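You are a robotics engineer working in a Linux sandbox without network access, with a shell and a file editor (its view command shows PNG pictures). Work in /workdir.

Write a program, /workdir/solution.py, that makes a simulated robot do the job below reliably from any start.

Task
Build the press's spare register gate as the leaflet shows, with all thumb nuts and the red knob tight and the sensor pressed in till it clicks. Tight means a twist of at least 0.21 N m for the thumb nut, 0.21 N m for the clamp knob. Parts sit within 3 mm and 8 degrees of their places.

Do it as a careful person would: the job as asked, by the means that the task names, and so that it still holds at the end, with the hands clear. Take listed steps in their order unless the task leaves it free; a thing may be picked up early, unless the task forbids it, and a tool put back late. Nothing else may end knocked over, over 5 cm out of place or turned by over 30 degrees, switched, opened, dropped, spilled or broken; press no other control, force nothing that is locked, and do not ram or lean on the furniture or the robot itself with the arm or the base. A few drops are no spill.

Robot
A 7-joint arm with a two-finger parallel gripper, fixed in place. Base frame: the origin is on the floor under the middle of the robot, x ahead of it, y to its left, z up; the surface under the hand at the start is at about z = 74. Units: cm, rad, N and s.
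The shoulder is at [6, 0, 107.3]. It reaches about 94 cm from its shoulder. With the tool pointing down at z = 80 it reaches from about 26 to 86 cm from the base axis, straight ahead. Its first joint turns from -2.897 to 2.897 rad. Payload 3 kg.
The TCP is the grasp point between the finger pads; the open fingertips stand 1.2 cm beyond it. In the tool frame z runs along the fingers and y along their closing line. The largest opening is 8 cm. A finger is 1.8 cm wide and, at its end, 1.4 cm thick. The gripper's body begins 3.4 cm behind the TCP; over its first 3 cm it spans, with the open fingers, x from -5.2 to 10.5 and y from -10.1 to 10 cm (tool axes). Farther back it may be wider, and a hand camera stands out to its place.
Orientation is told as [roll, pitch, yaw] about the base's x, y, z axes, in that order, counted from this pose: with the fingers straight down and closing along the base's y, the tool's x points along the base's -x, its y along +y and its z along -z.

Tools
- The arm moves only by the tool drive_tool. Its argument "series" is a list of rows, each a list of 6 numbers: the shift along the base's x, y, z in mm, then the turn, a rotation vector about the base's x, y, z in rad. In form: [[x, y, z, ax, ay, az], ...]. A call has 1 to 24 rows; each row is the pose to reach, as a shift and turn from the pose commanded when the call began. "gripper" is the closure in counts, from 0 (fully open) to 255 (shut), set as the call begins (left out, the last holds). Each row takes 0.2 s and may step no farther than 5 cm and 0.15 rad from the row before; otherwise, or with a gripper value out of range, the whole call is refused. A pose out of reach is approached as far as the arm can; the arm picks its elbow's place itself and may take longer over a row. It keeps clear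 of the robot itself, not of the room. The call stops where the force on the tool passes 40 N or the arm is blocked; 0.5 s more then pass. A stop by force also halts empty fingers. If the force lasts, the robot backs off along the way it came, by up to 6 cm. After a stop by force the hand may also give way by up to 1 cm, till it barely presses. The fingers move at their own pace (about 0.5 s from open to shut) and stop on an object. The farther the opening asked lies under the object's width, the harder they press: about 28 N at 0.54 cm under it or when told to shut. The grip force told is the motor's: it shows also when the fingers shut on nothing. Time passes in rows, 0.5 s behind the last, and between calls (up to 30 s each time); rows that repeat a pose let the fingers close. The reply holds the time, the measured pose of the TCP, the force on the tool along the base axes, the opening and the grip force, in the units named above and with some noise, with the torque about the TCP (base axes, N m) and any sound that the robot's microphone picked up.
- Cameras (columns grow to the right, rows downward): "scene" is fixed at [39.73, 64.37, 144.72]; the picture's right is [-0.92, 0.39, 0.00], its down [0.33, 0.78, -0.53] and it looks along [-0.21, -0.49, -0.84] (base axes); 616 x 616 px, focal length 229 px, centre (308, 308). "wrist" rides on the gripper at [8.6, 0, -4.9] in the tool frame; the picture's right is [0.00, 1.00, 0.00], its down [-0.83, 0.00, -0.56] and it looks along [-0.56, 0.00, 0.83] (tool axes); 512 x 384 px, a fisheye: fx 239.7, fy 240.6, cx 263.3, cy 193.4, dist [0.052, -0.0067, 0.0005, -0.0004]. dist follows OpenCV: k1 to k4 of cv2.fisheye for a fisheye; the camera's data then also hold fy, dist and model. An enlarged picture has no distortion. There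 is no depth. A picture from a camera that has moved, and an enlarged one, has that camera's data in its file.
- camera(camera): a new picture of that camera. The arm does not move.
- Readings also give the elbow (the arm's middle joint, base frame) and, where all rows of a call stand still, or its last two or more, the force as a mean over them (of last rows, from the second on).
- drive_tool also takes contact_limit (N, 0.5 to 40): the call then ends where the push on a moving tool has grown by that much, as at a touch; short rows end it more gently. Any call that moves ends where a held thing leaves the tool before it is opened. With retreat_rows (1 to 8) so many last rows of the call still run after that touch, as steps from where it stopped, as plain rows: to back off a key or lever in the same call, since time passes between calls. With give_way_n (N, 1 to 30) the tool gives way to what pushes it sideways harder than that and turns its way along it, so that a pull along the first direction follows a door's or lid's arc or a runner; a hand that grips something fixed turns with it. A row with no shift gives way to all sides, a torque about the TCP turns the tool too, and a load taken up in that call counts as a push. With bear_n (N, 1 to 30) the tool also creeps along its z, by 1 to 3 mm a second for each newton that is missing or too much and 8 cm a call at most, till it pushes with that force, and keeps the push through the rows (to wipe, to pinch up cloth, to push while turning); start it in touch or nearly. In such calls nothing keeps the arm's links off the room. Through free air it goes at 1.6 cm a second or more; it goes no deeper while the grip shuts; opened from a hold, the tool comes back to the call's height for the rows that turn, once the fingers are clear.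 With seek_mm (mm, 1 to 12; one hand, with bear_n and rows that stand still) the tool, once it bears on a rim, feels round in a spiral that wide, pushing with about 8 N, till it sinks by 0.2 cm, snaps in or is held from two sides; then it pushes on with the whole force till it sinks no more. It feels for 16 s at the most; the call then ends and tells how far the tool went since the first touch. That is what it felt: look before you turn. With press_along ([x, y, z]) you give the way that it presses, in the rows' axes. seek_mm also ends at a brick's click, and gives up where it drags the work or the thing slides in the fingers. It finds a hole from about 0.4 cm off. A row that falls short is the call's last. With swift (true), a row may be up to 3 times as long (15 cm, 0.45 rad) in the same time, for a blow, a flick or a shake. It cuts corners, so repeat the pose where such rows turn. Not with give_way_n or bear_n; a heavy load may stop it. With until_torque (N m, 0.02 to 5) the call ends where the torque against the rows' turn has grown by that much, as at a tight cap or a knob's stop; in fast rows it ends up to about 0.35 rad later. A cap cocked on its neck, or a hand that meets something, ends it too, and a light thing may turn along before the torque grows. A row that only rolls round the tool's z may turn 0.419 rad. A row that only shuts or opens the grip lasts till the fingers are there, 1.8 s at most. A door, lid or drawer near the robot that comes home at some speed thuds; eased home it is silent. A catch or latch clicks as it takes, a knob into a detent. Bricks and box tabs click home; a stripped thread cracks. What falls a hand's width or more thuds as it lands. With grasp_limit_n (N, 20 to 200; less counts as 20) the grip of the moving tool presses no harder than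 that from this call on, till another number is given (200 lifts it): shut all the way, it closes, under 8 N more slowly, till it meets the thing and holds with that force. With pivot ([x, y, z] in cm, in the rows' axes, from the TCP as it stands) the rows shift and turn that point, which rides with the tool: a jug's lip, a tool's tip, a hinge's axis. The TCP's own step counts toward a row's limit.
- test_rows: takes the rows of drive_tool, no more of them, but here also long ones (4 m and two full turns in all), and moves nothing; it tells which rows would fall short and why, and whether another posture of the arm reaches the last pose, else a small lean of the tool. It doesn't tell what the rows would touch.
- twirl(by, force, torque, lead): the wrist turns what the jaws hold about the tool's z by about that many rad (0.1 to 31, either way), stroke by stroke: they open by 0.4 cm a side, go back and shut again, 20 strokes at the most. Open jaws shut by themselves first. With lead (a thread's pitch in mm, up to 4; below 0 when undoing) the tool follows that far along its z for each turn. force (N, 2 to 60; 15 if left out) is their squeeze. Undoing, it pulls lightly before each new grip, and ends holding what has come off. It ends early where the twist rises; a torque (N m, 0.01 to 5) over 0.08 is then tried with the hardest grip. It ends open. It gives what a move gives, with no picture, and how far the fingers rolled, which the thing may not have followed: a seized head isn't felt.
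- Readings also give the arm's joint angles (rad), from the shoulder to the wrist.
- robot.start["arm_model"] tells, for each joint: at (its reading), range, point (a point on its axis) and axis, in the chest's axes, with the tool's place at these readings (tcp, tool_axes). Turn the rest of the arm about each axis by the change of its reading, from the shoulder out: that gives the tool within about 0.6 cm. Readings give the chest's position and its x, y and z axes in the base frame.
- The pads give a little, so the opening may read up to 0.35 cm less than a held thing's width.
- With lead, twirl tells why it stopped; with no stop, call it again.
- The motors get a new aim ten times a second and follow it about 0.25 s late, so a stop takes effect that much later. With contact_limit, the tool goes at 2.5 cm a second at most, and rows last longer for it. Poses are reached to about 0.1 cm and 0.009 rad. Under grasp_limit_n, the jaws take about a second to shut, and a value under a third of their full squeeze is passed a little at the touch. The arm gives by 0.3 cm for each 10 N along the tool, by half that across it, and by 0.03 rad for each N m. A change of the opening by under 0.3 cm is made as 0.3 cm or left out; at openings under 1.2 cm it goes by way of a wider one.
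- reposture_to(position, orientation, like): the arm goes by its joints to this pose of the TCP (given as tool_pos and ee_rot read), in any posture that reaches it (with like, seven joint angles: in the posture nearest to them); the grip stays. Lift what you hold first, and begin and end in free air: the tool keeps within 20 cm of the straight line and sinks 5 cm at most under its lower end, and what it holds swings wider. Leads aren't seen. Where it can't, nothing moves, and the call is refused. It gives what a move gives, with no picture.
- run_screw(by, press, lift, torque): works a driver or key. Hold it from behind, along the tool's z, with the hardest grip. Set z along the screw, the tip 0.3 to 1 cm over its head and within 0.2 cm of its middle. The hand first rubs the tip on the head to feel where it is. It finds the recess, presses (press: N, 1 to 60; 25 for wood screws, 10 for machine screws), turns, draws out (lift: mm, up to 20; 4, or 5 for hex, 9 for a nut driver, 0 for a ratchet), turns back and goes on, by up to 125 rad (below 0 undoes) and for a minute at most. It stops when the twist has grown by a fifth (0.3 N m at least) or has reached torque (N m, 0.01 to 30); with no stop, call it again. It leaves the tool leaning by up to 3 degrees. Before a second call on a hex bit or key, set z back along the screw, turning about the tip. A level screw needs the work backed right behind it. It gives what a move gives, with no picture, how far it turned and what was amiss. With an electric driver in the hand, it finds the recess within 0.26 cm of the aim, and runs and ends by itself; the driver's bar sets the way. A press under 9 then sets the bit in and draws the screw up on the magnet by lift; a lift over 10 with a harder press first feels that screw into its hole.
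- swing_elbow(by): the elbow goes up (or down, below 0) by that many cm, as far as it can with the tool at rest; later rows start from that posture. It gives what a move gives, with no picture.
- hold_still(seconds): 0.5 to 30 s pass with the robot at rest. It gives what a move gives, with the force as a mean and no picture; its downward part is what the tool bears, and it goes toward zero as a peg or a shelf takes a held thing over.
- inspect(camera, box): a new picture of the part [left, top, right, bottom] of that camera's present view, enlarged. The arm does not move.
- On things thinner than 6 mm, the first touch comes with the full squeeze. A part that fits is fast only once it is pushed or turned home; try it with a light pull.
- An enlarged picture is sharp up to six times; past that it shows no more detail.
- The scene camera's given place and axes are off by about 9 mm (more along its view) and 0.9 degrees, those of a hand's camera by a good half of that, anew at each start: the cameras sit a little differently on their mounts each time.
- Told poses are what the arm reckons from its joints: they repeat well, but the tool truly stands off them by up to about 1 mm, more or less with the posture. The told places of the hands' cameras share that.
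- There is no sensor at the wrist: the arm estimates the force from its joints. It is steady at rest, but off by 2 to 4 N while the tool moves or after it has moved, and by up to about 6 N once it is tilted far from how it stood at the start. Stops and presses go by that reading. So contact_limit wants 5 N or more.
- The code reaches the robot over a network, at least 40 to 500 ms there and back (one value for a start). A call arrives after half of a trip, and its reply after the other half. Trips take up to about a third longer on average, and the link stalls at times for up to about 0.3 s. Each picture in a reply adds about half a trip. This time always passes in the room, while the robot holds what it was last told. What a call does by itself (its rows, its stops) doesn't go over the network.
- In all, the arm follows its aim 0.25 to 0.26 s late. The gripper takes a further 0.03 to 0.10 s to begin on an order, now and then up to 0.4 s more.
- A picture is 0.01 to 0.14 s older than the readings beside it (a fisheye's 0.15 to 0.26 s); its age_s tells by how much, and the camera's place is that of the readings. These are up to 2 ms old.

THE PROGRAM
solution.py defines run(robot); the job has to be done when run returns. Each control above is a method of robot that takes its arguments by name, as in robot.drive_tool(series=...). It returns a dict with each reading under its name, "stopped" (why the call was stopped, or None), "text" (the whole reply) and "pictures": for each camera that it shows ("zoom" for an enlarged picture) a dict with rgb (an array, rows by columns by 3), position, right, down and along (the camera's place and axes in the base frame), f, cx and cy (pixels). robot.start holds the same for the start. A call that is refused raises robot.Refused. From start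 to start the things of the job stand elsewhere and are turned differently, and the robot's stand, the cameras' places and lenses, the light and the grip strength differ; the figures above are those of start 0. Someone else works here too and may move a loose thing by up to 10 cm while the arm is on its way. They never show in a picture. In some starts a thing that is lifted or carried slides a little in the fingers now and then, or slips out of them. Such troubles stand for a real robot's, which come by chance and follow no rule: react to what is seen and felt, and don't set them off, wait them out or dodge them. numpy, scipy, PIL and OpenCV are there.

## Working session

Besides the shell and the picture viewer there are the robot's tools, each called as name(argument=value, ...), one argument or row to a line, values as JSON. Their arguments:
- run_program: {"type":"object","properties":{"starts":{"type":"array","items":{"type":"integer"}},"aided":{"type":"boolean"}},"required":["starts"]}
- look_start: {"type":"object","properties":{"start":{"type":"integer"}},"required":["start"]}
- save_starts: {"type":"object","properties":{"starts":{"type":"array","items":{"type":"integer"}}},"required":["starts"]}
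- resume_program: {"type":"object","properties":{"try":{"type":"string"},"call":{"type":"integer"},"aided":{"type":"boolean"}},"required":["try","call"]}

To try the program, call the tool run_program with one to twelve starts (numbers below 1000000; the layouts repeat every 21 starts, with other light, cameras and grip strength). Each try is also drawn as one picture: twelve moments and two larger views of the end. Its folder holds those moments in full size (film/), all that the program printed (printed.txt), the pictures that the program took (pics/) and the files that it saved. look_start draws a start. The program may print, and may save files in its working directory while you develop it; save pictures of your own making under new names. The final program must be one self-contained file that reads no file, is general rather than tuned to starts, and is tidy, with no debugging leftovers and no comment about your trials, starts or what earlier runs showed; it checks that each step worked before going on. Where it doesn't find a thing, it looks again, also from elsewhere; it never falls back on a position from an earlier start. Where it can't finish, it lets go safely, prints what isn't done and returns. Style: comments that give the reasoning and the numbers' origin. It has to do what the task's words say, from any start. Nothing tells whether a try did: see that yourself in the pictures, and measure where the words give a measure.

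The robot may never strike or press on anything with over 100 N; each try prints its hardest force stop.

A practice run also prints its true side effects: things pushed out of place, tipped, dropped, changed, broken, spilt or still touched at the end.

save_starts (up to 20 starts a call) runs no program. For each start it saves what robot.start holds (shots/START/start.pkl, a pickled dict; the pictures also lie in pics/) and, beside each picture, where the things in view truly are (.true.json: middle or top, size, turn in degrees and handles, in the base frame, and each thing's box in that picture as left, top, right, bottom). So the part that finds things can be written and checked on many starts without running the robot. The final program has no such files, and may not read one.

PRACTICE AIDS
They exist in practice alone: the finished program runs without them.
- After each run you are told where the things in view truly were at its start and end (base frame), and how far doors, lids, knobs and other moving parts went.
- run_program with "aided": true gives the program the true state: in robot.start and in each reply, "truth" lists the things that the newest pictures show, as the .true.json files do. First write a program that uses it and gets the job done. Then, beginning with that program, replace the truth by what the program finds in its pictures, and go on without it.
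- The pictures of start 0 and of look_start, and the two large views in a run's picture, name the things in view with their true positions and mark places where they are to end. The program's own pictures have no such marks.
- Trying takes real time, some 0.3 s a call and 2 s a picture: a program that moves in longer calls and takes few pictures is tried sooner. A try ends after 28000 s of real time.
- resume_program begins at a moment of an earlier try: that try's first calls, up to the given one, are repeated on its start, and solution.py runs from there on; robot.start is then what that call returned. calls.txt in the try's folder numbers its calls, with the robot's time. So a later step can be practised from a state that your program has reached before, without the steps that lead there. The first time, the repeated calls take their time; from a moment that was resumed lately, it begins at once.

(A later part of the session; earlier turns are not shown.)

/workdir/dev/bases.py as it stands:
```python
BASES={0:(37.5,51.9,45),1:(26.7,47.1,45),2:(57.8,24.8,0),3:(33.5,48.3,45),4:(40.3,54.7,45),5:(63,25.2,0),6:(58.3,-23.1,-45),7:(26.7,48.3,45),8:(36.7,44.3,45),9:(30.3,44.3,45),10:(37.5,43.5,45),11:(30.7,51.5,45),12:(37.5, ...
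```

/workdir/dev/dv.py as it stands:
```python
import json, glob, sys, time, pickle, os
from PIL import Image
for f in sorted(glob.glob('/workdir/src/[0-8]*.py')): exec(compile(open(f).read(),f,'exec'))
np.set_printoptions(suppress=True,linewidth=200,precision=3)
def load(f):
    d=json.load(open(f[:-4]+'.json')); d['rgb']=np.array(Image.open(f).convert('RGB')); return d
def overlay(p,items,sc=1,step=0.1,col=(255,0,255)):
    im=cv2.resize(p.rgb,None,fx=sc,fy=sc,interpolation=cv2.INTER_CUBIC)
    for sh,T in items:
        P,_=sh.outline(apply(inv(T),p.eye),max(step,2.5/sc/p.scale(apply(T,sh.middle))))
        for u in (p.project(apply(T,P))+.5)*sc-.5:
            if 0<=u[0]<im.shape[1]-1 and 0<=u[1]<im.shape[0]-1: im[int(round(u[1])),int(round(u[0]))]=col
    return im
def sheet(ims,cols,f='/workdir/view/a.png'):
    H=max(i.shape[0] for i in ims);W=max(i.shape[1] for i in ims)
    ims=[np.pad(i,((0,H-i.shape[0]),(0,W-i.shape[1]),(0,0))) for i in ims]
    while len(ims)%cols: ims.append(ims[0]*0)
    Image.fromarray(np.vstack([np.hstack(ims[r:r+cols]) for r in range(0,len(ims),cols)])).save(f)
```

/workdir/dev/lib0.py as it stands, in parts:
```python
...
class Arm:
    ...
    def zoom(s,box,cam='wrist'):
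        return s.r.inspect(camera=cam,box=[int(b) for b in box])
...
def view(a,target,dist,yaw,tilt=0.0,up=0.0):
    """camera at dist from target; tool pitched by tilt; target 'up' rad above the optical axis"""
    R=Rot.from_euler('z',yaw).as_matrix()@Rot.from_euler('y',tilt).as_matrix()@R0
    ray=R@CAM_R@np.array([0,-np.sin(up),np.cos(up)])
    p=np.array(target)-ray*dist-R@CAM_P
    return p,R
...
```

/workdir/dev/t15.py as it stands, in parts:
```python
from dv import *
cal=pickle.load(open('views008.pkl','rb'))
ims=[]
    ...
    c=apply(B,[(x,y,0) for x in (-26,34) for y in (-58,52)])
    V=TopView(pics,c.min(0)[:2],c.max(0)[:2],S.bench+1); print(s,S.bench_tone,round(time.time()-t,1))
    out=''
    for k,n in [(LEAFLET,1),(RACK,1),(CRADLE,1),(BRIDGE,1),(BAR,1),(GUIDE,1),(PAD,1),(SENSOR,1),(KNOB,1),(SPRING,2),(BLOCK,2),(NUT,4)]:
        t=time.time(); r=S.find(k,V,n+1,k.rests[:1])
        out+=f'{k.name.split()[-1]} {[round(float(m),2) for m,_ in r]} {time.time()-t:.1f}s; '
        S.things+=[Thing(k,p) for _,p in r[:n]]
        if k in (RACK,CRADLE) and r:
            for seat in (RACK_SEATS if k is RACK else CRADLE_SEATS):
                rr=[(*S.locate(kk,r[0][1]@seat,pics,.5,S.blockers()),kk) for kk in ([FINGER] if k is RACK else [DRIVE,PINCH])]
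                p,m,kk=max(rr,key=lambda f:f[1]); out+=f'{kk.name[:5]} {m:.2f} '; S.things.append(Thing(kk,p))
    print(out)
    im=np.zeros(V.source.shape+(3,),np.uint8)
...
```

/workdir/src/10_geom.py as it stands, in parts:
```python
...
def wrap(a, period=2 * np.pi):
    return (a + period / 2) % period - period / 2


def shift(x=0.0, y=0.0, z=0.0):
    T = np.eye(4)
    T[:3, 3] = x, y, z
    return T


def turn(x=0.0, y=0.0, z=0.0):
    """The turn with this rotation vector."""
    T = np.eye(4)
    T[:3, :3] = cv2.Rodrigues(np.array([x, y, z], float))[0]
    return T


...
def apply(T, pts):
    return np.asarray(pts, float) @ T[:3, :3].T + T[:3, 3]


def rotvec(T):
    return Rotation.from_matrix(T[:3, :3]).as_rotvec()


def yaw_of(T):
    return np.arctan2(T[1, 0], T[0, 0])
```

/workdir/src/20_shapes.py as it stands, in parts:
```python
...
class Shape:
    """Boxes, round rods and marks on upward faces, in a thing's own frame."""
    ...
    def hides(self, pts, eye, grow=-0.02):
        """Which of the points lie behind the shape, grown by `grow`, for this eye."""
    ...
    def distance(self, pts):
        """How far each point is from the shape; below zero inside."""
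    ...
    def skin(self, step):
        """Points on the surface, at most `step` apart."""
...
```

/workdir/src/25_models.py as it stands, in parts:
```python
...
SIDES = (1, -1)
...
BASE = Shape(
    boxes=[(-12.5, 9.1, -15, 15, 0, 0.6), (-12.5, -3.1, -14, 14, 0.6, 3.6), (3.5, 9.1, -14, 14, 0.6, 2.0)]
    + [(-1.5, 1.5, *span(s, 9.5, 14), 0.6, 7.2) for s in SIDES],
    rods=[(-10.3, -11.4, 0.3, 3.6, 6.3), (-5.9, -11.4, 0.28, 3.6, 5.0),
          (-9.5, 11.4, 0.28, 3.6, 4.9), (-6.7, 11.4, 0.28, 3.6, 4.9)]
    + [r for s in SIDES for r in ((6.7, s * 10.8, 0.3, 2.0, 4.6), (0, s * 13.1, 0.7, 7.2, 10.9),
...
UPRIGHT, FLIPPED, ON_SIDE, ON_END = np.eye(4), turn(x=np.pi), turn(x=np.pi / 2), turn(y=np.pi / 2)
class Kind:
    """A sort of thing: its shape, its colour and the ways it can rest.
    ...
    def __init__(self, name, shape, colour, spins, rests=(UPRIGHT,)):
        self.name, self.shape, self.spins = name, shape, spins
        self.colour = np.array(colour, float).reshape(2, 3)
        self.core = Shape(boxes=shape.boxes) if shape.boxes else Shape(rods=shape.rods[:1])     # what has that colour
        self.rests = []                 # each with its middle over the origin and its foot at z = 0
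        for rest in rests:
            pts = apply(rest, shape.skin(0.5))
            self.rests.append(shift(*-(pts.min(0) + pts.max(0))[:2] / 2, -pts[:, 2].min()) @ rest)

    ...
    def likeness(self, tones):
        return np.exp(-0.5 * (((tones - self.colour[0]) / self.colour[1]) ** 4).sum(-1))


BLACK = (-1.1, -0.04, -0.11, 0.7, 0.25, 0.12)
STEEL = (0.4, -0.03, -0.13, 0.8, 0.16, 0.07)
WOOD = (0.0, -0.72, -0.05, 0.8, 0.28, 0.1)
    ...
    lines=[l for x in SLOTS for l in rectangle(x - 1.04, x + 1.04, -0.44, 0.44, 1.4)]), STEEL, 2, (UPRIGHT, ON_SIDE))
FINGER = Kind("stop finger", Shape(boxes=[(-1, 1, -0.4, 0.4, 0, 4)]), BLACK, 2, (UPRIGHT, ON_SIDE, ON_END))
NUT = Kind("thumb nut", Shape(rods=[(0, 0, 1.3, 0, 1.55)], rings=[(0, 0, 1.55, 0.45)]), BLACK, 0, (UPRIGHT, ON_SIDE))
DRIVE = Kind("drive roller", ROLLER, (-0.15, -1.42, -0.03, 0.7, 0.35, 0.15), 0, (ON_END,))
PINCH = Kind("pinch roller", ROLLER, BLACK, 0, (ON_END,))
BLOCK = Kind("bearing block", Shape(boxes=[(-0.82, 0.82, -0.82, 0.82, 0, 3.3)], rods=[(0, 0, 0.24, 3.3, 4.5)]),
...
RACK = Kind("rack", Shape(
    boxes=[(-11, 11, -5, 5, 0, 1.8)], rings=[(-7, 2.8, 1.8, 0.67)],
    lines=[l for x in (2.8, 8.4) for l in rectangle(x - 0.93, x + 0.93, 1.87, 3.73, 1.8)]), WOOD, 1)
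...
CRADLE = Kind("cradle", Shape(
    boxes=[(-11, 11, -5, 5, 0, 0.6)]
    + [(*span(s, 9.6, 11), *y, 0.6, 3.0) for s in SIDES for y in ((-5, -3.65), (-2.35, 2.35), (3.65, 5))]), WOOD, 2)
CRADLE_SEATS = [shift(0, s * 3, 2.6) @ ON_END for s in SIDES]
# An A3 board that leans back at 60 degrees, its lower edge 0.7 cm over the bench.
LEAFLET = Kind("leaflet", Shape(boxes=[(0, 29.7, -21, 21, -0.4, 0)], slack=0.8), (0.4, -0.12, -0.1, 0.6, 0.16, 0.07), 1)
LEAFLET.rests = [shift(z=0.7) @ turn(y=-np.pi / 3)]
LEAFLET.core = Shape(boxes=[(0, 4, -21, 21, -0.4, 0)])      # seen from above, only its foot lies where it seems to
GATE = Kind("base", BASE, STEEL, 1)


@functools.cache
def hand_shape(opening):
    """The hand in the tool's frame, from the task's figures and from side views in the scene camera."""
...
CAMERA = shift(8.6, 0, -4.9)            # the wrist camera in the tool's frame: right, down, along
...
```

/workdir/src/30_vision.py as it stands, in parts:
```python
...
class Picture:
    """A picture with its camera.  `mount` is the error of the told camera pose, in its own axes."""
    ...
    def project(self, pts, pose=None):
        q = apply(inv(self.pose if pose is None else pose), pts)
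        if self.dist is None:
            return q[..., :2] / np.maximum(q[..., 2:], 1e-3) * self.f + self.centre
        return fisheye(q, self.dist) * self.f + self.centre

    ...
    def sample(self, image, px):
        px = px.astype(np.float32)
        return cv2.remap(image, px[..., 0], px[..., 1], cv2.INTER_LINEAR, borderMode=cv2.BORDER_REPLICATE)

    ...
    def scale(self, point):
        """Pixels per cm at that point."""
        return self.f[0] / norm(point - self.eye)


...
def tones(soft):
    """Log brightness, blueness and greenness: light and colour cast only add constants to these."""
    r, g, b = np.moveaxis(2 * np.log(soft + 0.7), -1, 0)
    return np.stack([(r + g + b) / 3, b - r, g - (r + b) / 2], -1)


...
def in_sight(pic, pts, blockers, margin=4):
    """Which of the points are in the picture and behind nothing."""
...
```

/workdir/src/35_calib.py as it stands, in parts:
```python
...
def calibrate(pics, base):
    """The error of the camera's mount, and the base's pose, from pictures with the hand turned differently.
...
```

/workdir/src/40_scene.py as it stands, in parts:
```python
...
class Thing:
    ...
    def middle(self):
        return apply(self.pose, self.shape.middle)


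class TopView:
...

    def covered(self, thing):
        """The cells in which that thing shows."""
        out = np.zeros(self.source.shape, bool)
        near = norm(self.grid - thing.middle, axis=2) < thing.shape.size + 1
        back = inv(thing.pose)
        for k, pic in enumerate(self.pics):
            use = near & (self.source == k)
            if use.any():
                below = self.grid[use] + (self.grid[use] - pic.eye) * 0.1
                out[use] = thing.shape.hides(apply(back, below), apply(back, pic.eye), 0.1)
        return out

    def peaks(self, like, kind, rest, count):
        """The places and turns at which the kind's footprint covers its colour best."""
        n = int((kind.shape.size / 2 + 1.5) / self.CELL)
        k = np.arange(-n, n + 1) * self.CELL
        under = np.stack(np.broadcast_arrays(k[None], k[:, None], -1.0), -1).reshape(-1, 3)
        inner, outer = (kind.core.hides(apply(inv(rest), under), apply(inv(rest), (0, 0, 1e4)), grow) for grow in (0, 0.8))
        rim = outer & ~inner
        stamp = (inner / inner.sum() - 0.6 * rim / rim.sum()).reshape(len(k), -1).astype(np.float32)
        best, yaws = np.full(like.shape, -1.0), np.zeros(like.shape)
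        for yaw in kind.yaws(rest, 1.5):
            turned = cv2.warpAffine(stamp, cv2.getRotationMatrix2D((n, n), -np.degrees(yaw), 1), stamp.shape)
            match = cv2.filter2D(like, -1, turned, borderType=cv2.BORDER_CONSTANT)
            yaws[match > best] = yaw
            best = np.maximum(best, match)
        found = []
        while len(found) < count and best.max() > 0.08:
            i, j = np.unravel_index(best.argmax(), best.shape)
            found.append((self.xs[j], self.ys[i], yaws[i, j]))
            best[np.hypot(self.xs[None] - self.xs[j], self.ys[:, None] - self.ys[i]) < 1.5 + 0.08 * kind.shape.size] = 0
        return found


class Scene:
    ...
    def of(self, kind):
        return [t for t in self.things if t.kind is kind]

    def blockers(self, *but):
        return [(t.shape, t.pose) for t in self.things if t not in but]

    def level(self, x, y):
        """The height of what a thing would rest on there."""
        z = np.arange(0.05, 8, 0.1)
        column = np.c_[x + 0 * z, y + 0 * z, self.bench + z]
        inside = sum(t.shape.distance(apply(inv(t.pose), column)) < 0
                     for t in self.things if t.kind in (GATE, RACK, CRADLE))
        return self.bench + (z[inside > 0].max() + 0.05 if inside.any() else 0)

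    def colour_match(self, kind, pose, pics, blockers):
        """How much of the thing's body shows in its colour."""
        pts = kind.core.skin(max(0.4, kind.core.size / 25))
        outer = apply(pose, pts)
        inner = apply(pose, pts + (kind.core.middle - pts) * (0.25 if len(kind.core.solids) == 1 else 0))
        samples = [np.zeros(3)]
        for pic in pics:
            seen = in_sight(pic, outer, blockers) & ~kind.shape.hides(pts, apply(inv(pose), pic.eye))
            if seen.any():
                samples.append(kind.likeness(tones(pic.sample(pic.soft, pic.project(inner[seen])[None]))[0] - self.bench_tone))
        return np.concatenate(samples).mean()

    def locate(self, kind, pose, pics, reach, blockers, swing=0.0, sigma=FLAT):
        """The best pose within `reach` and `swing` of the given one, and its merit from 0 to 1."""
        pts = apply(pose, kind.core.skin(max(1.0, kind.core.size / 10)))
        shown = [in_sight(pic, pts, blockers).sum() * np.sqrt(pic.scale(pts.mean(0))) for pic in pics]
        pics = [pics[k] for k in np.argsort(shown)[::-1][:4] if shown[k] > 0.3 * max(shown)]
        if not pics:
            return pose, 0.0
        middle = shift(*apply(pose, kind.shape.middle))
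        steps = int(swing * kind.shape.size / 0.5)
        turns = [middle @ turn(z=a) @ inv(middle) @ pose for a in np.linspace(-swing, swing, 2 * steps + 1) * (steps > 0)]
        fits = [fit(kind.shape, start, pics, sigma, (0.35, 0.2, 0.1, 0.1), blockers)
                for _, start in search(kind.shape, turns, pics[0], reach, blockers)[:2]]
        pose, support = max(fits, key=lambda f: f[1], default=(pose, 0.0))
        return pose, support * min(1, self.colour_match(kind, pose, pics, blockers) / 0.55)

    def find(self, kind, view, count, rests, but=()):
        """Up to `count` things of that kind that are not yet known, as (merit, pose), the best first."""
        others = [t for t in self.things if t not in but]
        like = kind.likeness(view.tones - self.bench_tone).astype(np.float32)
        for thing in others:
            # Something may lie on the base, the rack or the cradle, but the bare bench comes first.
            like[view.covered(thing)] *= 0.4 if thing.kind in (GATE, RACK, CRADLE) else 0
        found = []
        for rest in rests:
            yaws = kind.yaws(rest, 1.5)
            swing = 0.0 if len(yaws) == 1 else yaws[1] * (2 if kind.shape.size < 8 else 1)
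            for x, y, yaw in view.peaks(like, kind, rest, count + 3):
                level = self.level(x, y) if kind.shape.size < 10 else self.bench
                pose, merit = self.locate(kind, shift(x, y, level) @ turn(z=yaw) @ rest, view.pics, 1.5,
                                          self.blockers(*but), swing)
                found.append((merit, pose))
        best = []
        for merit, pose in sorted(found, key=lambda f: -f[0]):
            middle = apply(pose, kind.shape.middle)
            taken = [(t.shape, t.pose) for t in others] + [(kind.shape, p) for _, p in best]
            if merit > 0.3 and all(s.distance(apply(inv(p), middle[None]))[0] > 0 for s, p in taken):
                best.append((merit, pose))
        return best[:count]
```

View /workdir/view/a.png

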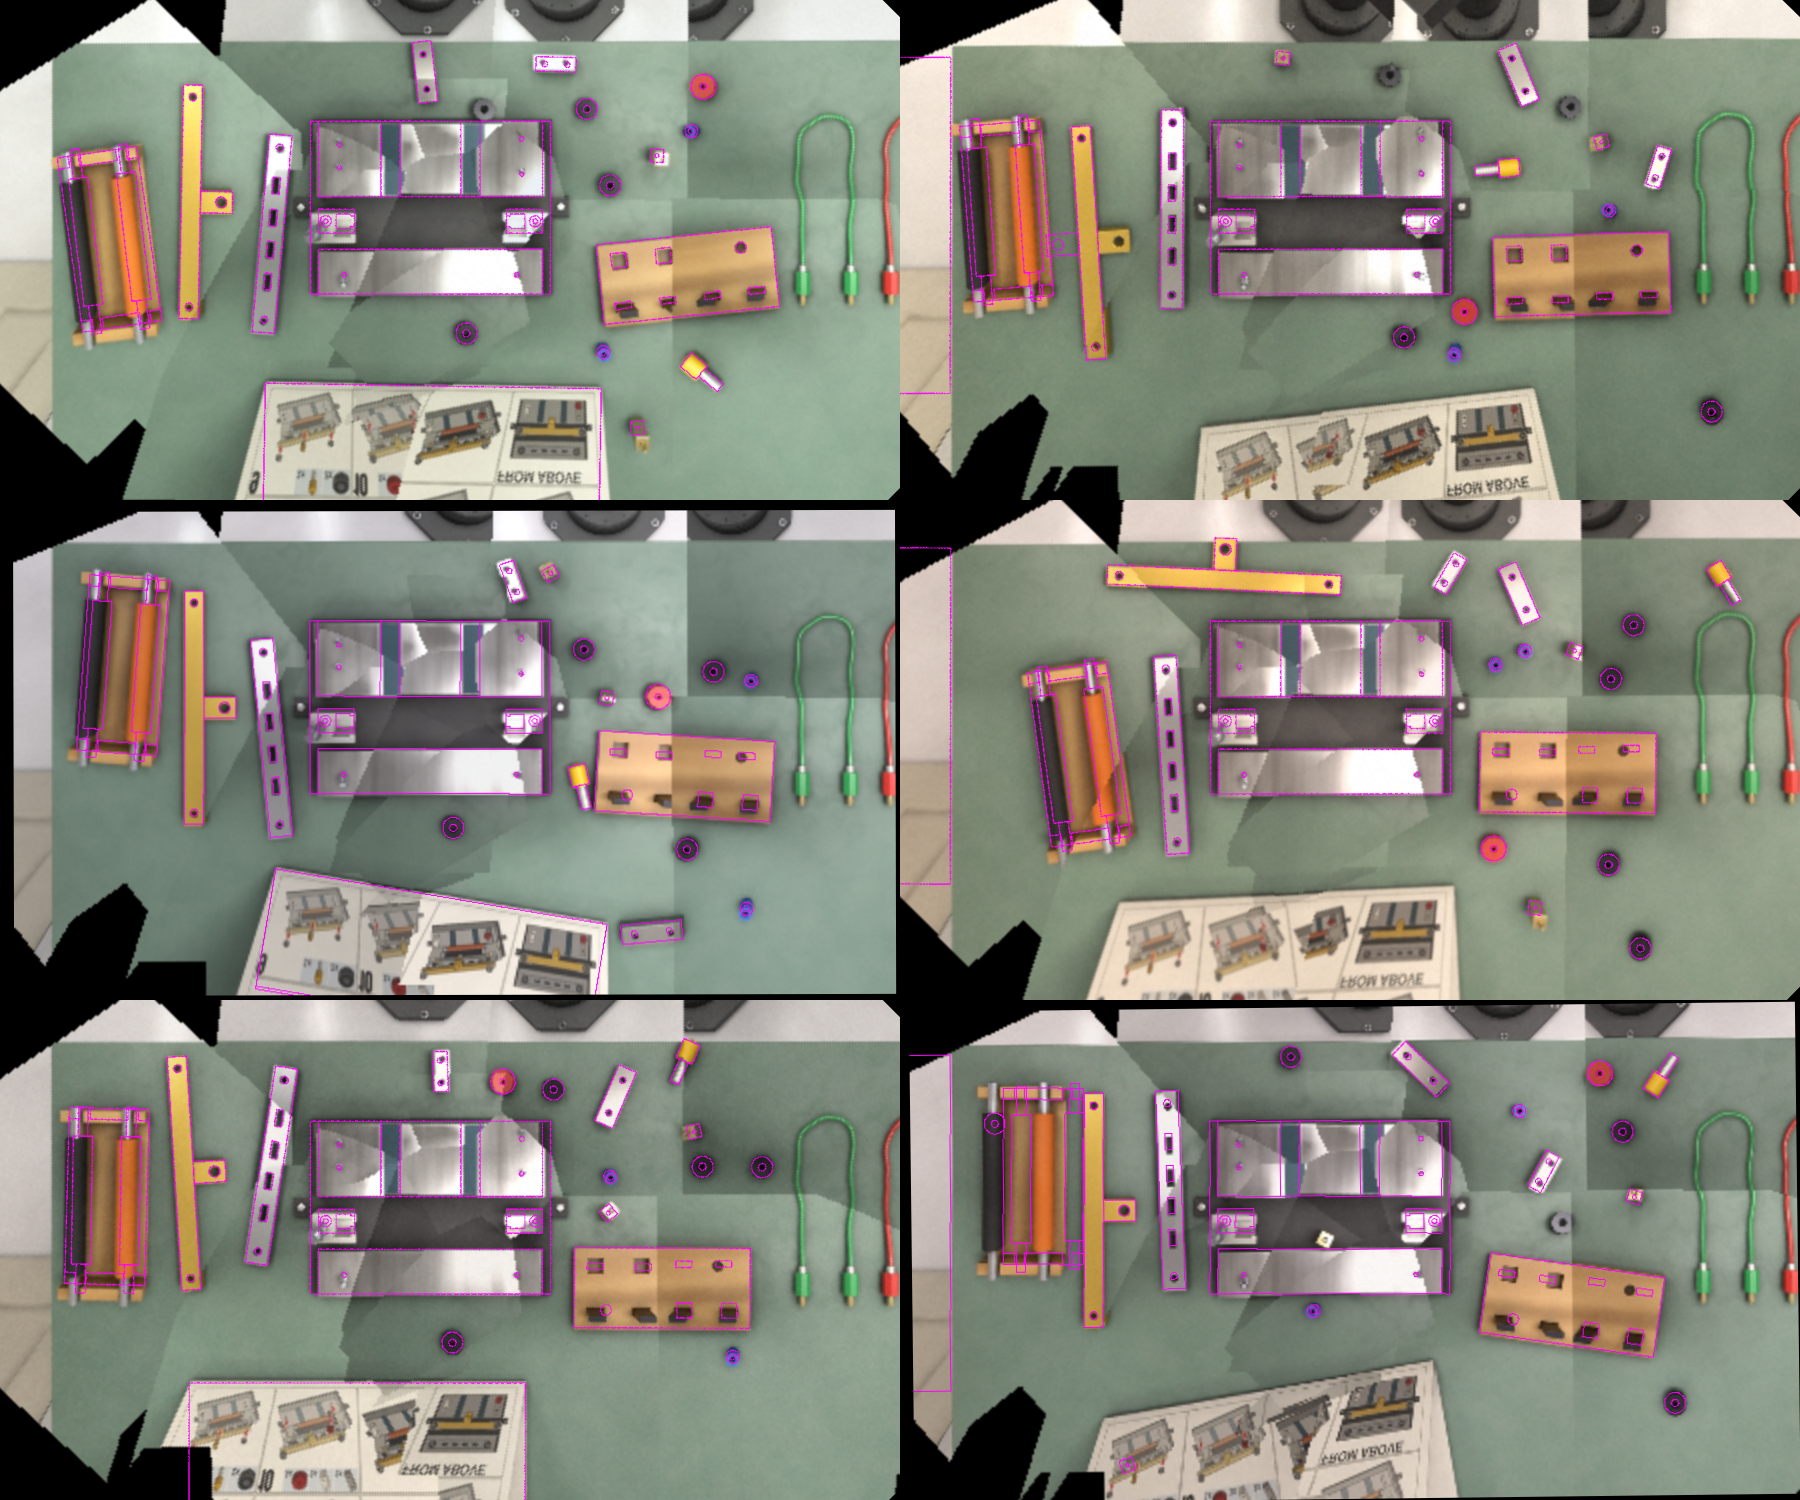

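```bash
cd /workdir && python - <<'E'
s=open('src/25_models.py').read()
for a,b in [
('BLACK, 2, (UPRIGHT, ON_SIDE, ON_END))\nNUT','(-1.1, -0.4, -0.08, 0.65, 0.65, 0.15), 2,\n              (UPRIGHT, ON_SIDE, ON_END))         # black, but its sides mirror the wood\nNUT'),
('rings=[(0, 0, 1.55, 0.45)]), BLACK, 0,','rings=[(0, 0, 1.55, 0.45)]),\n           (-0.8, -0.03, -0.13, 1.0, 0.2, 0.08), 0,'),
('BLACK = (-1.1, -0.04, -0.11, 0.7, 0.25, 0.12)\n',''),
('ROLLER, BLACK, 0','ROLLER, (-1.0, -0.06, -0.12, 0.6, 0.25, 0.1), 0'),
('''CRADLE_SEATS = [shift(0, s * 3, 2.6) @ ON_END for s in SIDES]
''','''for roller in DRIVE, PINCH:
    roller.rests.insert(0, shift(z=2.6) @ ON_END)       # in the cradle's notches
'''),
]:
    assert a in s,a; s=s.replace(a,b)
open('src/25_models.py','w').write(s)
s=open('src/40_scene.py').read()
old=s[s.index('    def colour_match'):s.index('    def locate')]
new='''    def colour_match(self, kind, pose, pics, blockers):
        """How much of the thing shows in its colour; of several boxes, the worst counts."""
        shares = []
        for solid in kind.cores:
            pts = solid.skin(max(0.4, solid.size / 25))
            inner = apply(pose, pts + 0.25 * (solid.middle - pts))
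            samples = [np.zeros(3)]
            for pic in pics:
                seen = in_sight(pic, apply(pose, pts), blockers) & ~kind.shape.hides(pts, apply(inv(pose), pic.eye))
                if seen.any():
                    shades = tones(pic.sample(pic.soft, pic.project(inner[seen])[None]))[0]
                    samples.append(kind.likeness(shades - self.bench_tone))
            shares.append(np.concatenate(samples).mean())
        return min(shares)

'''
s=s.replace(old,new)
s=s.replace('''        pts = apply(pose, kind.core.skin(max(1.0, kind.core.size / 10)))''','''        pts = apply(pose, kind.shape.skin(max(1.0, kind.shape.size / 10)))''')
s=s.replace('''        inner, outer = (kind.core.hides(apply(inv(rest), under), apply(inv(rest), (0, 0, 1e4)), grow) for grow in (0, 0.8))
''','''        under, above = apply(inv(rest), under), apply(inv(rest), (0, 0, 1e4))
        inner, outer = (np.any([solid.hides(under, above, grow) for solid in kind.cores], 0) for grow in (0, 0.8))
''')
s=s.replace('''        for yaw in kind.yaws(rest, 1.5):
''','''        for yaw in yaws:
''').replace('''best, yaws = np.full''','''best, turns = np.full''').replace('yaws[match > best] = yaw','turns[match > best] = yaw').replace('yaws[i, j]','turns[i, j]').replace('def peaks(self, like, kind, rest, count)','def peaks(self, like, kind, rest, yaws, count)')
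old=s[s.index('            yaws = kind.yaws(rest, 1.5)\n            swing'):s.index('        best = []')]
new='''            yaws = kind.yaws(rest, 1.5)
            swing = 0.0 if len(yaws) == 1 else yaws[1] * (2 if kind.shape.size < 8 else 1)
            if kind is LEAFLET:         # it faces the worker, as the base does; the floor's edges do not
                yaws = yaws[np.abs(wrap(yaws - yaw_of(self.base.pose))) < 0.7]
            for x, y, yaw in view.peaks(like, kind, rest, yaws, count + 3):
                level = self.level(x, y) if kind.shape.size < 10 else self.bench
                for way in (0, np.pi) if kind is RACK else (0,):
                    pose, merit = self.locate(kind, shift(x, y, level) @ turn(z=yaw + way) @ rest, view.pics, 1.5,
                                              self.blockers(*but), swing)
                    found.append((merit, pose))
'''
s=s.replace(old,new)
s=s.replace('''like[view.covered(thing)] *= 0.4 if thing.kind in (GATE, RACK, CRADLE) else 0''','''like[view.covered(thing)] *= 0.4 if thing.kind in (GATE, RACK, CRADLE) else kind is CRADLE''')
s=s.replace('''            if merit > 0.3 and all(s.distance(apply(inv(p), middle[None]))[0] > 0 for s, p in taken):''','''            if merit > 0.3 and all(s.distance(apply(inv(p), middle[None]))[0] > 0 for s, p in taken):''')
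open('src/40_scene.py','w').write(s)
s=open('src/25_models.py').read()
s=s.replace('''        self.core = Shape(boxes=shape.boxes) if shape.boxes else Shape(rods=shape.rods[:1])     # what has that colour
''','''        self.cores = [Shape(boxes=[box]) for box in shape.boxes] or [Shape(rods=shape.rods[:1])]    # of that colour
''').replace('LEAFLET.core = Shape(boxes=[(0, 4, -21, 21, -0.4, 0)])  ','LEAFLET.cores = [Shape(boxes=[(0, 4, -21, 21, -0.4, 0)])]')
s=s.replace('for roller in DRIVE','CRADLE.cores = CRADLE.cores[:1]\nfor roller in DRIVE')
open('src/25_models.py','w').write(s)
s=open('dev/t15.py').read()
s=s.replace('(RACK,1),(CRADLE,1)','(RACK,1),(DRIVE,1),(PINCH,1),(CRADLE,1)').replace('k in (RACK,CRADLE) and','k is RACK and').replace("out+=f'{kk.name[:5]} {m:.2f} '","out+=f'{m:.2f} '").replace(" {time.time()-t:.1f}s; ","; ").replace('print(s,S.bench_tone,round(time.time()-t,1))','').replace('print(out)','print(s,out)')
open('dev/t15.py','w').write(s)
E
cd dev; (python t15.py 0 2 4 6 > /tmp/a.txt &) ; sleep 3; python t15.py 1 3 5 7 8 9; cat /tmp/a.txt
```

```text
1 leaflet [0.82, 0.58]; rack [0.61]; 0.62 0.58 0.64 0.59 roller [0.94]; roller [0.97, 0.31]; cradle [0.75, 0.37]; bar [0.67, 0.36]; bar [0.65]; guide [0.69]; pad [0.79]; sensor [0.62, 0.47]; knob [0.7, 0.47]; spring [0.78, 0.55]; block [0.82, 0.7, 0.69]; nut [0.84, 0.83, 0.73, 0.73, 0.37]; 
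3 leaflet [0.84, 0.59]; rack [0.67, 0.37]; 0.66 0.60 0.54 0.67 roller [0.62]; roller [0.84]; cradle [0.61, 0.31]; bar [0.95]; bar [0.73]; guide [0.82]; pad [0.62]; sensor [0.76, 0.59]; knob [0.65, 0.47]; spring [0.63, 0.56]; block [0.68, 0.64]; nut [0.72, 0.72, 0.69, 0.62, 0.33]; 
5 leaflet [0.84, 0.34]; rack [0.67, 0.62]; 0.65 0.69 0.65 0.69 roller [0.92]; roller [0.96]; cradle [0.53, 0.51]; bar [0.7]; bar [0.74]; guide [0.77, 0.77]; pad [0.64, 0.48]; sensor [0.75, 0.57]; knob [0.58, 0.52]; spring [0.81, 0.62]; block [0.68, 0.65, 0.61]; nut [0.84, 0.8, 0.76, 0.35, 0.32]; 
7 leaflet [1.0, 0.67]; rack [0.94, 0.63]; 0.80 0.84 0.77 0.82 roller [0.84]; roller [0.88]; cradle [0.62, 0.53]; bar [0.93, 0.49]; bar [0.91]; guide [0.88]; pad [0.88, 0.85]; sensor [0.63, 0.54]; knob [0.68, 0.44]; spring [0.89, 0.86]; block [0.9, 0.68, 0.65]; nut [0.87, 0.76, 0.46]; 
8 leaflet [1.0, 0.59]; rack [0.93]; 0.95 0.95 0.89 0.91 roller [0.95]; roller [0.97]; cradle [0.66, 0.58]; bar [0.98, 0.32]; bar [0.91]; guide [0.93]; pad [0.78, 0.53]; sensor [0.72, 0.51]; knob [0.7, 0.51]; spring [0.98, 0.94]; block [0.89, 0.89, 0.68]; nut [0.92, 0.89, 0.87, 0.86, 0.32]; 
9 leaflet [1.0, 0.67]; rack [0.39]; 0.43 0.41 0.56 0.39 roller [0.88]; roller [0.83]; cradle [0.67, 0.58]; bar [0.77, 0.4]; bar [0.64]; guide [0.35]; pad [0.75, 0.73]; sensor [0.54, 0.37]; knob [0.44, 0.42]; spring [0.71, 0.6]; block [0.59, 0.58, 0.57]; nut [0.71, 0.6, 0.58, 0.56, 0.32]; 
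0 leaflet [0.98]; rack [0.82, 0.62]; 0.79 0.79 0.72 0.79 roller [0.91]; roller [0.84]; cradle [0.64, 0.58]; bar [0.95, 0.53]; bar [0.81]; guide [0.89]; pad [0.78, 0.61]; sensor [0.77, 0.59]; knob [0.72, 0.47]; spring [0.82, 0.75]; block [0.81, 0.81]; nut [0.81, 0.8, 0.76, 0.45, 0.37]; 
2 leaflet [1.0, 0.41]; rack [0.95, 0.49]; 0.79 0.82 0.80 0.84 roller [0.91]; roller [0.95]; cradle [0.56, 0.46]; bar [0.93]; bar [0.9]; guide [0.86]; pad [0.92, 0.31]; sensor [0.74, 0.48]; knob [0.7, 0.48]; spring [0.91, 0.91]; block [0.85, 0.82]; nut [0.84, 0.84, 0.83, 0.73, 0.36]; 
4 leaflet [1.0]; rack [0.94]; 0.75 0.88 0.84 0.84 roller [0.9]; roller [0.93]; cradle [0.65, 0.64]; bar [0.94]; bar [0.91, 0.3]; guide [0.99, 0.7]; pad [0.97, 0.57]; sensor [0.72, 0.61]; knob [0.78, 0.44]; spring [0.98, 0.93]; block [0.93, 0.86, 0.57]; nut [0.87, 0.84, 0.77, 0.73, 0.41]; 
6 leaflet [0.98, 0.54]; rack [0.64, 0.61]; 0.38 0.06 0.00 0.12 roller [0.95]; roller [0.32]; cradle [0.35]; bar [0.86]; bar [0.87, 0.3]; guide [0.82]; pad [0.97, 0.83]; sensor [0.73, 0.55]; knob [0.67, 0.4]; spring [0.84, 0.81]; block [0.83, 0.66, 0.49]; nut [0.78, 0.77, 0.77, 0.35]; 
```

View /workdir/view/a.png

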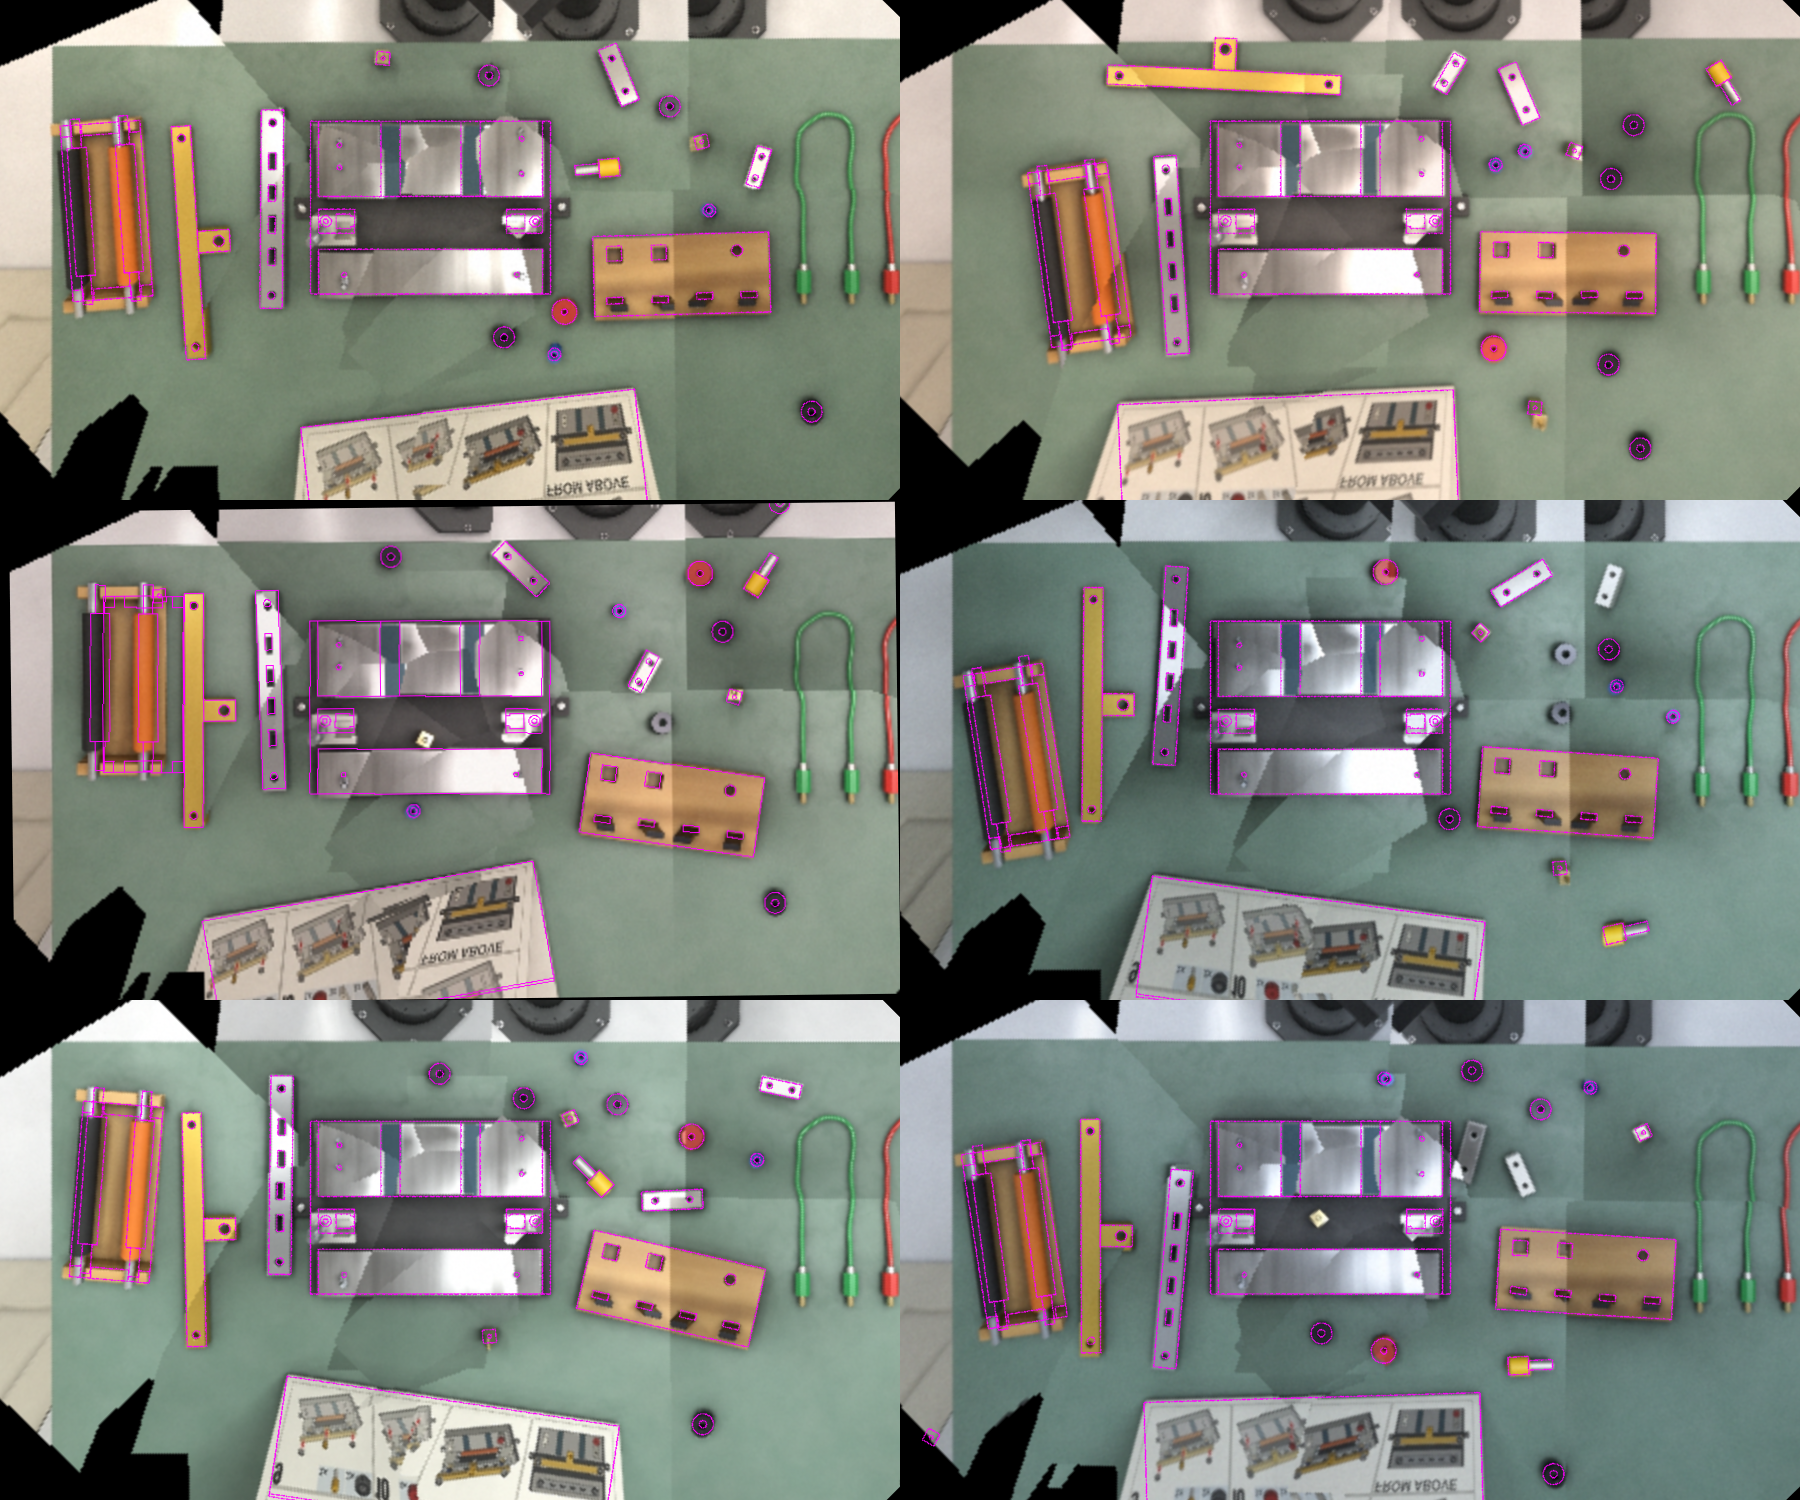

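```bash
cd /workdir && python - <<'E'
s=open('src/25_models.py').read()
for a,b in [('(-0.8, -0.03, -0.13, 1.0, 0.2, 0.08)','(-0.6, -0.03, -0.13, 1.3, 0.2, 0.08)'),('STEEL = (0.4, -0.03, -0.13, 0.8,','STEEL = (0.2, -0.03, -0.13, 1.0,')]:
    assert a in s,a; s=s.replace(a,b)
open('src/25_models.py','w').write(s)
s=open('src/40_scene.py').read()
old=s[s.index('        for thing in others:'):s.index('        found = []\n        for rest in rests')]
new='''        like *= view.on_bench(self.bench_tone)
        for thing in others:
            # Something may lie on the base, the rack or the cradle; where it has their colour, it comes last.
            alike = min(1, 3 * kind.likeness(thing.kind.colour[0])) if thing.kind in FIXTURES else np.inf
            like[view.covered(thing)] *= max(0, 1 - 0.75 * alike)
'''
s=s.replace(old,new).replace('t.kind in (GATE, RACK, CRADLE)','t.kind in FIXTURES').replace('count + 3','count + 4')
s=s.replace('''    def covered(self''','''    def on_bench(self, bench_tone):
        """The cells within the outline of all that is bench-coloured, and 2 cm round it."""
        green = (np.abs(self.tones - bench_tone) < (0.8, 0.12, 0.05)).all(-1).astype(np.uint8)
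        green = cv2.findNonZero(cv2.erode(green, np.ones((5, 5))))
        out = np.zeros(self.source.shape, np.uint8)
        if green is not None:
            cv2.fillConvexPoly(out, cv2.convexHull(green), 1)
        return cv2.dilate(out, np.ones((21, 21)))

    def covered(self''')
s=s.replace('''        shown = [in_sight(pic, pts, blockers).sum() * np.sqrt(pic.scale(pts.mean(0))) for pic in pics]
''','''        seen = np.array([in_sight(pic, pts, blockers) for pic in pics])
        shown = seen.sum(1) * np.sqrt([pic.scale(pts.mean(0)) for pic in pics])
''').replace('''        return pose, support * min(1, self.colour_match(kind, pose, pics, blockers) / 0.55)''','''        colour = self.colour_match(kind, pose, pics, blockers)
        return pose, support * min(1, colour / 0.55) * min(1, seen.any(0).mean() / 0.5)''')
open('src/40_scene.py','w').write(s)
s=open('src/25_models.py').read()
s=s.replace('GATE = Kind("base", BASE, STEEL, 1)\n','GATE = Kind("base", BASE, STEEL, 1)\nFIXTURES = (GATE, RACK, CRADLE)\n')
open('src/25_models.py','w').write(s)
s=open('dev/t15.py').read()
s=s.replace("cal=pickle.load(open('views008.pkl','rb'))","cal=pickle.load(open('cal008.pkl','rb'))").replace('_,M,B=','M,B=').replace('(CRADLE,1),','')
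s=s.replace("        if k is RACK and r:","""        if k is PINCH:
            d=S.of(DRIVE)[0].pose; flat=shift(*d[:2,3],S.bench)@turn(z=np.arctan2(d[1,2],d[0,2]))
            rr=[S.locate(CRADLE,flat@shift(y=y),pics,.3,S.blockers()) for y in (3,-3)]; out+=f'cradle {[round(float(m),2) for _,m in rr]} '
            S.things.append(Thing(CRADLE,max(rr,key=lambda f:f[1])[0]))
        if k is RACK and r:""")
open('dev/t15.py','w').write(s)
E
cd dev; cat > t8.py <<'E'
from dv import *
from bases import BASES
out={}
for s in range(10):
    fs=sorted(glob.glob(f'../runs/008_start{s}/pics/*zoom.png'))
    x,y,a=BASES[s]; B=shift(x,y,74)@turn(0,0,np.radians(a))
    pics=[Picture(load(f),np.eye(4)) for f in fs[:6]]
    for p in pics: p.hand=[(hand_shape(8.0)[1],p.told@inv(CAMERA))]
    t=time.time();M,P,e=calibrate(pics,B)
    print(s,M[:3,3],rotvec(M),P[:3,3],round(e,2),round(time.time()-t,1))
    out[s]=M,P
pickle.dump(out,open('cal008.pkl','wb'))
E
python t8.py;  (python t15.py 0 2 4 8 > /tmp/a.txt &) ; sleep 3; python t15.py 1 3 5 6 7 9; cat /tmp/a.txt
```

```text
0 [-0.387 -0.402  0.431] [ 0.001  0.005 -0.004] [37.274 51.367 73.972] 0.37 2.0
1 [ 0.16   0.202 -0.55 ] [-0.001  0.003 -0.002] [26.385 47.624 73.915] 0.43 1.9
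2 [-0.031  0.264 -0.307] [ 0.001  0.002 -0.008] [57.705 24.977 73.938] 0.35 1.9
3 [-0.147 -0.479  0.281] [-0.005 -0.002 -0.006] [33.529 47.616 73.924] 0.58 1.9
4 [0.224 0.469 0.05 ] [ 0.003 -0.003 -0.002] [40.59  54.66  73.929] 0.32 1.9
5 [-0.166 -0.175 -0.902] [ 0.004 -0.004 -0.004] [62.359 25.079 73.927] 0.39 2.0
6 [ 0.055 -0.143  1.017] [ 0.003 -0.008 -0.004] [ 58.107 -22.994  73.965] 0.39 1.9
7 [-0.054  0.142 -0.187] [ 0.003 -0.006 -0.009] [26.571 47.721 73.962] 0.36 1.9
8 [-0.308  0.46   0.21 ] [-0.001  0.008  0.002] [36.991 44.263 73.944] 0.36 1.9
9 [ 0.291  0.12  -1.091] [-0.003 -0.001 -0.001] [30.126 44.363 73.958] 0.38 2.0
1 leaflet [0.94]; rack [0.72, 0.67]; 0.82 0.73 0.76 0.81 roller [0.94]; roller [0.97, 0.3]; cradle [0.78, 0.18] bar [0.8, 0.35]; bar [0.3]; guide [0.79, 0.31]; pad [0.92, 0.39]; sensor [0.7, 0.53]; knob [0.81, 0.51]; spring [0.94, 0.61, 0.31]; block [0.87, 0.82, 0.36]; nut [0.87, 0.86, 0.85, 0.79, 0.45]; 
3 leaflet [0.76]; rack [0.68, 0.37]; 0.64 0.61 0.52 0.66 roller [0.62]; roller [0.84]; cradle [0.63, 0.09] bar [0.95]; bar []; guide [0.82]; pad [0.62, 0.35]; sensor [0.74, 0.59]; knob [0.65, 0.47]; spring [0.63, 0.54]; block [0.68, 0.64]; nut [0.74, 0.73, 0.69, 0.64, 0.31]; 
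5 leaflet [0.8]; rack [0.9, 0.64]; 0.89 0.84 0.79 0.85 roller [0.92]; roller [0.98]; cradle [0.54, 0.06] bar [0.8, 0.5]; bar [0.83]; guide []; pad [0.34]; sensor [0.76, 0.52]; knob [0.69, 0.55]; spring [0.91, 0.72]; block [0.76, 0.61, 0.58]; nut [0.86, 0.84, 0.81, 0.74, 0.41]; 
6 leaflet [0.99]; rack [0.93, 0.64]; 0.90 0.83 0.92 0.91 roller [0.92]; roller [0.94, 0.39]; cradle [0.07, 0.57] bar [0.93]; bar []; guide [0.97]; pad [0.96, 0.63]; sensor [0.77, 0.51]; knob [0.8, 0.43]; spring [0.96, 0.96]; block [0.86, 0.86, 0.31]; nut [0.93, 0.92, 0.9, 0.85, 0.44]; 
7 leaflet [0.86]; rack [0.94, 0.64]; 0.78 0.82 0.75 0.87 roller [0.83]; roller [0.88, 0.31]; cradle [0.52, 0.06] bar [0.92, 0.49]; bar [0.36]; guide []; pad [1.0, 0.86]; sensor [0.64, 0.5]; knob [0.67, 0.44]; spring [0.89, 0.88]; block [0.91, 0.69, 0.53]; nut [0.86, 0.8, 0.77, 0.46, 0.44]; 
9 leaflet [0.89]; rack [0.93, 0.53]; 0.87 0.85 0.89 0.80 roller [0.91]; roller [0.85]; cradle [0.66, 0.05] bar [0.91, 0.4]; bar []; guide [0.36]; pad [0.87, 0.73]; sensor [0.72, 0.56]; knob [0.69, 0.48]; spring [0.88, 0.86]; block [0.83, 0.82, 0.57]; nut [0.83, 0.78, 0.74, 0.74, 0.47]; 
0 leaflet [0.95]; rack [0.82, 0.62]; 0.80 0.80 0.73 0.79 roller [0.91]; roller [0.85]; cradle [0.63, 0.09] bar [0.95, 0.53]; bar [0.3]; guide [0.89, 0.32]; pad [0.78, 0.36]; sensor [0.8, 0.57]; knob [0.71, 0.61]; spring [0.85, 0.74]; block [0.83, 0.81]; nut [0.84, 0.81, 0.8, 0.74, 0.37]; 
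2 leaflet [0.91]; rack [0.95, 0.49]; 0.79 0.86 0.80 0.84 roller [0.91]; roller [0.94]; cradle [0.55, 0.09] bar [0.93]; bar [0.9]; guide []; pad []; sensor [0.74, 0.49]; knob [0.7, 0.49]; spring [0.91, 0.9]; block [0.84, 0.81, 0.64]; nut [0.84, 0.84, 0.82, 0.73, 0.47]; 
4 leaflet [0.86]; rack [0.94, 0.47]; 0.77 0.88 0.84 0.85 roller [0.89]; roller [0.94, 0.4]; cradle [0.59, 0.13] bar [0.94]; bar [0.3]; guide [0.99, 0.55]; pad [0.97, 0.66]; sensor [0.73, 0.62]; knob [0.77, 0.45]; spring [0.98, 0.92]; block [0.93, 0.86]; nut [0.88, 0.85, 0.78, 0.72, 0.52]; 
8 leaflet [0.86]; rack [0.93, 0.59]; 0.95 0.95 0.89 0.89 roller [0.95]; roller [0.97]; cradle [0.65, 0.08] bar [0.98, 0.32]; bar [0.32]; guide [0.92]; pad [0.77, 0.33]; sensor [0.72, 0.53]; knob [0.73, 0.49]; spring [0.98, 0.94]; block [0.9, 0.9, 0.36]; nut [0.92, 0.89, 0.87, 0.87, 0.54]; 
```

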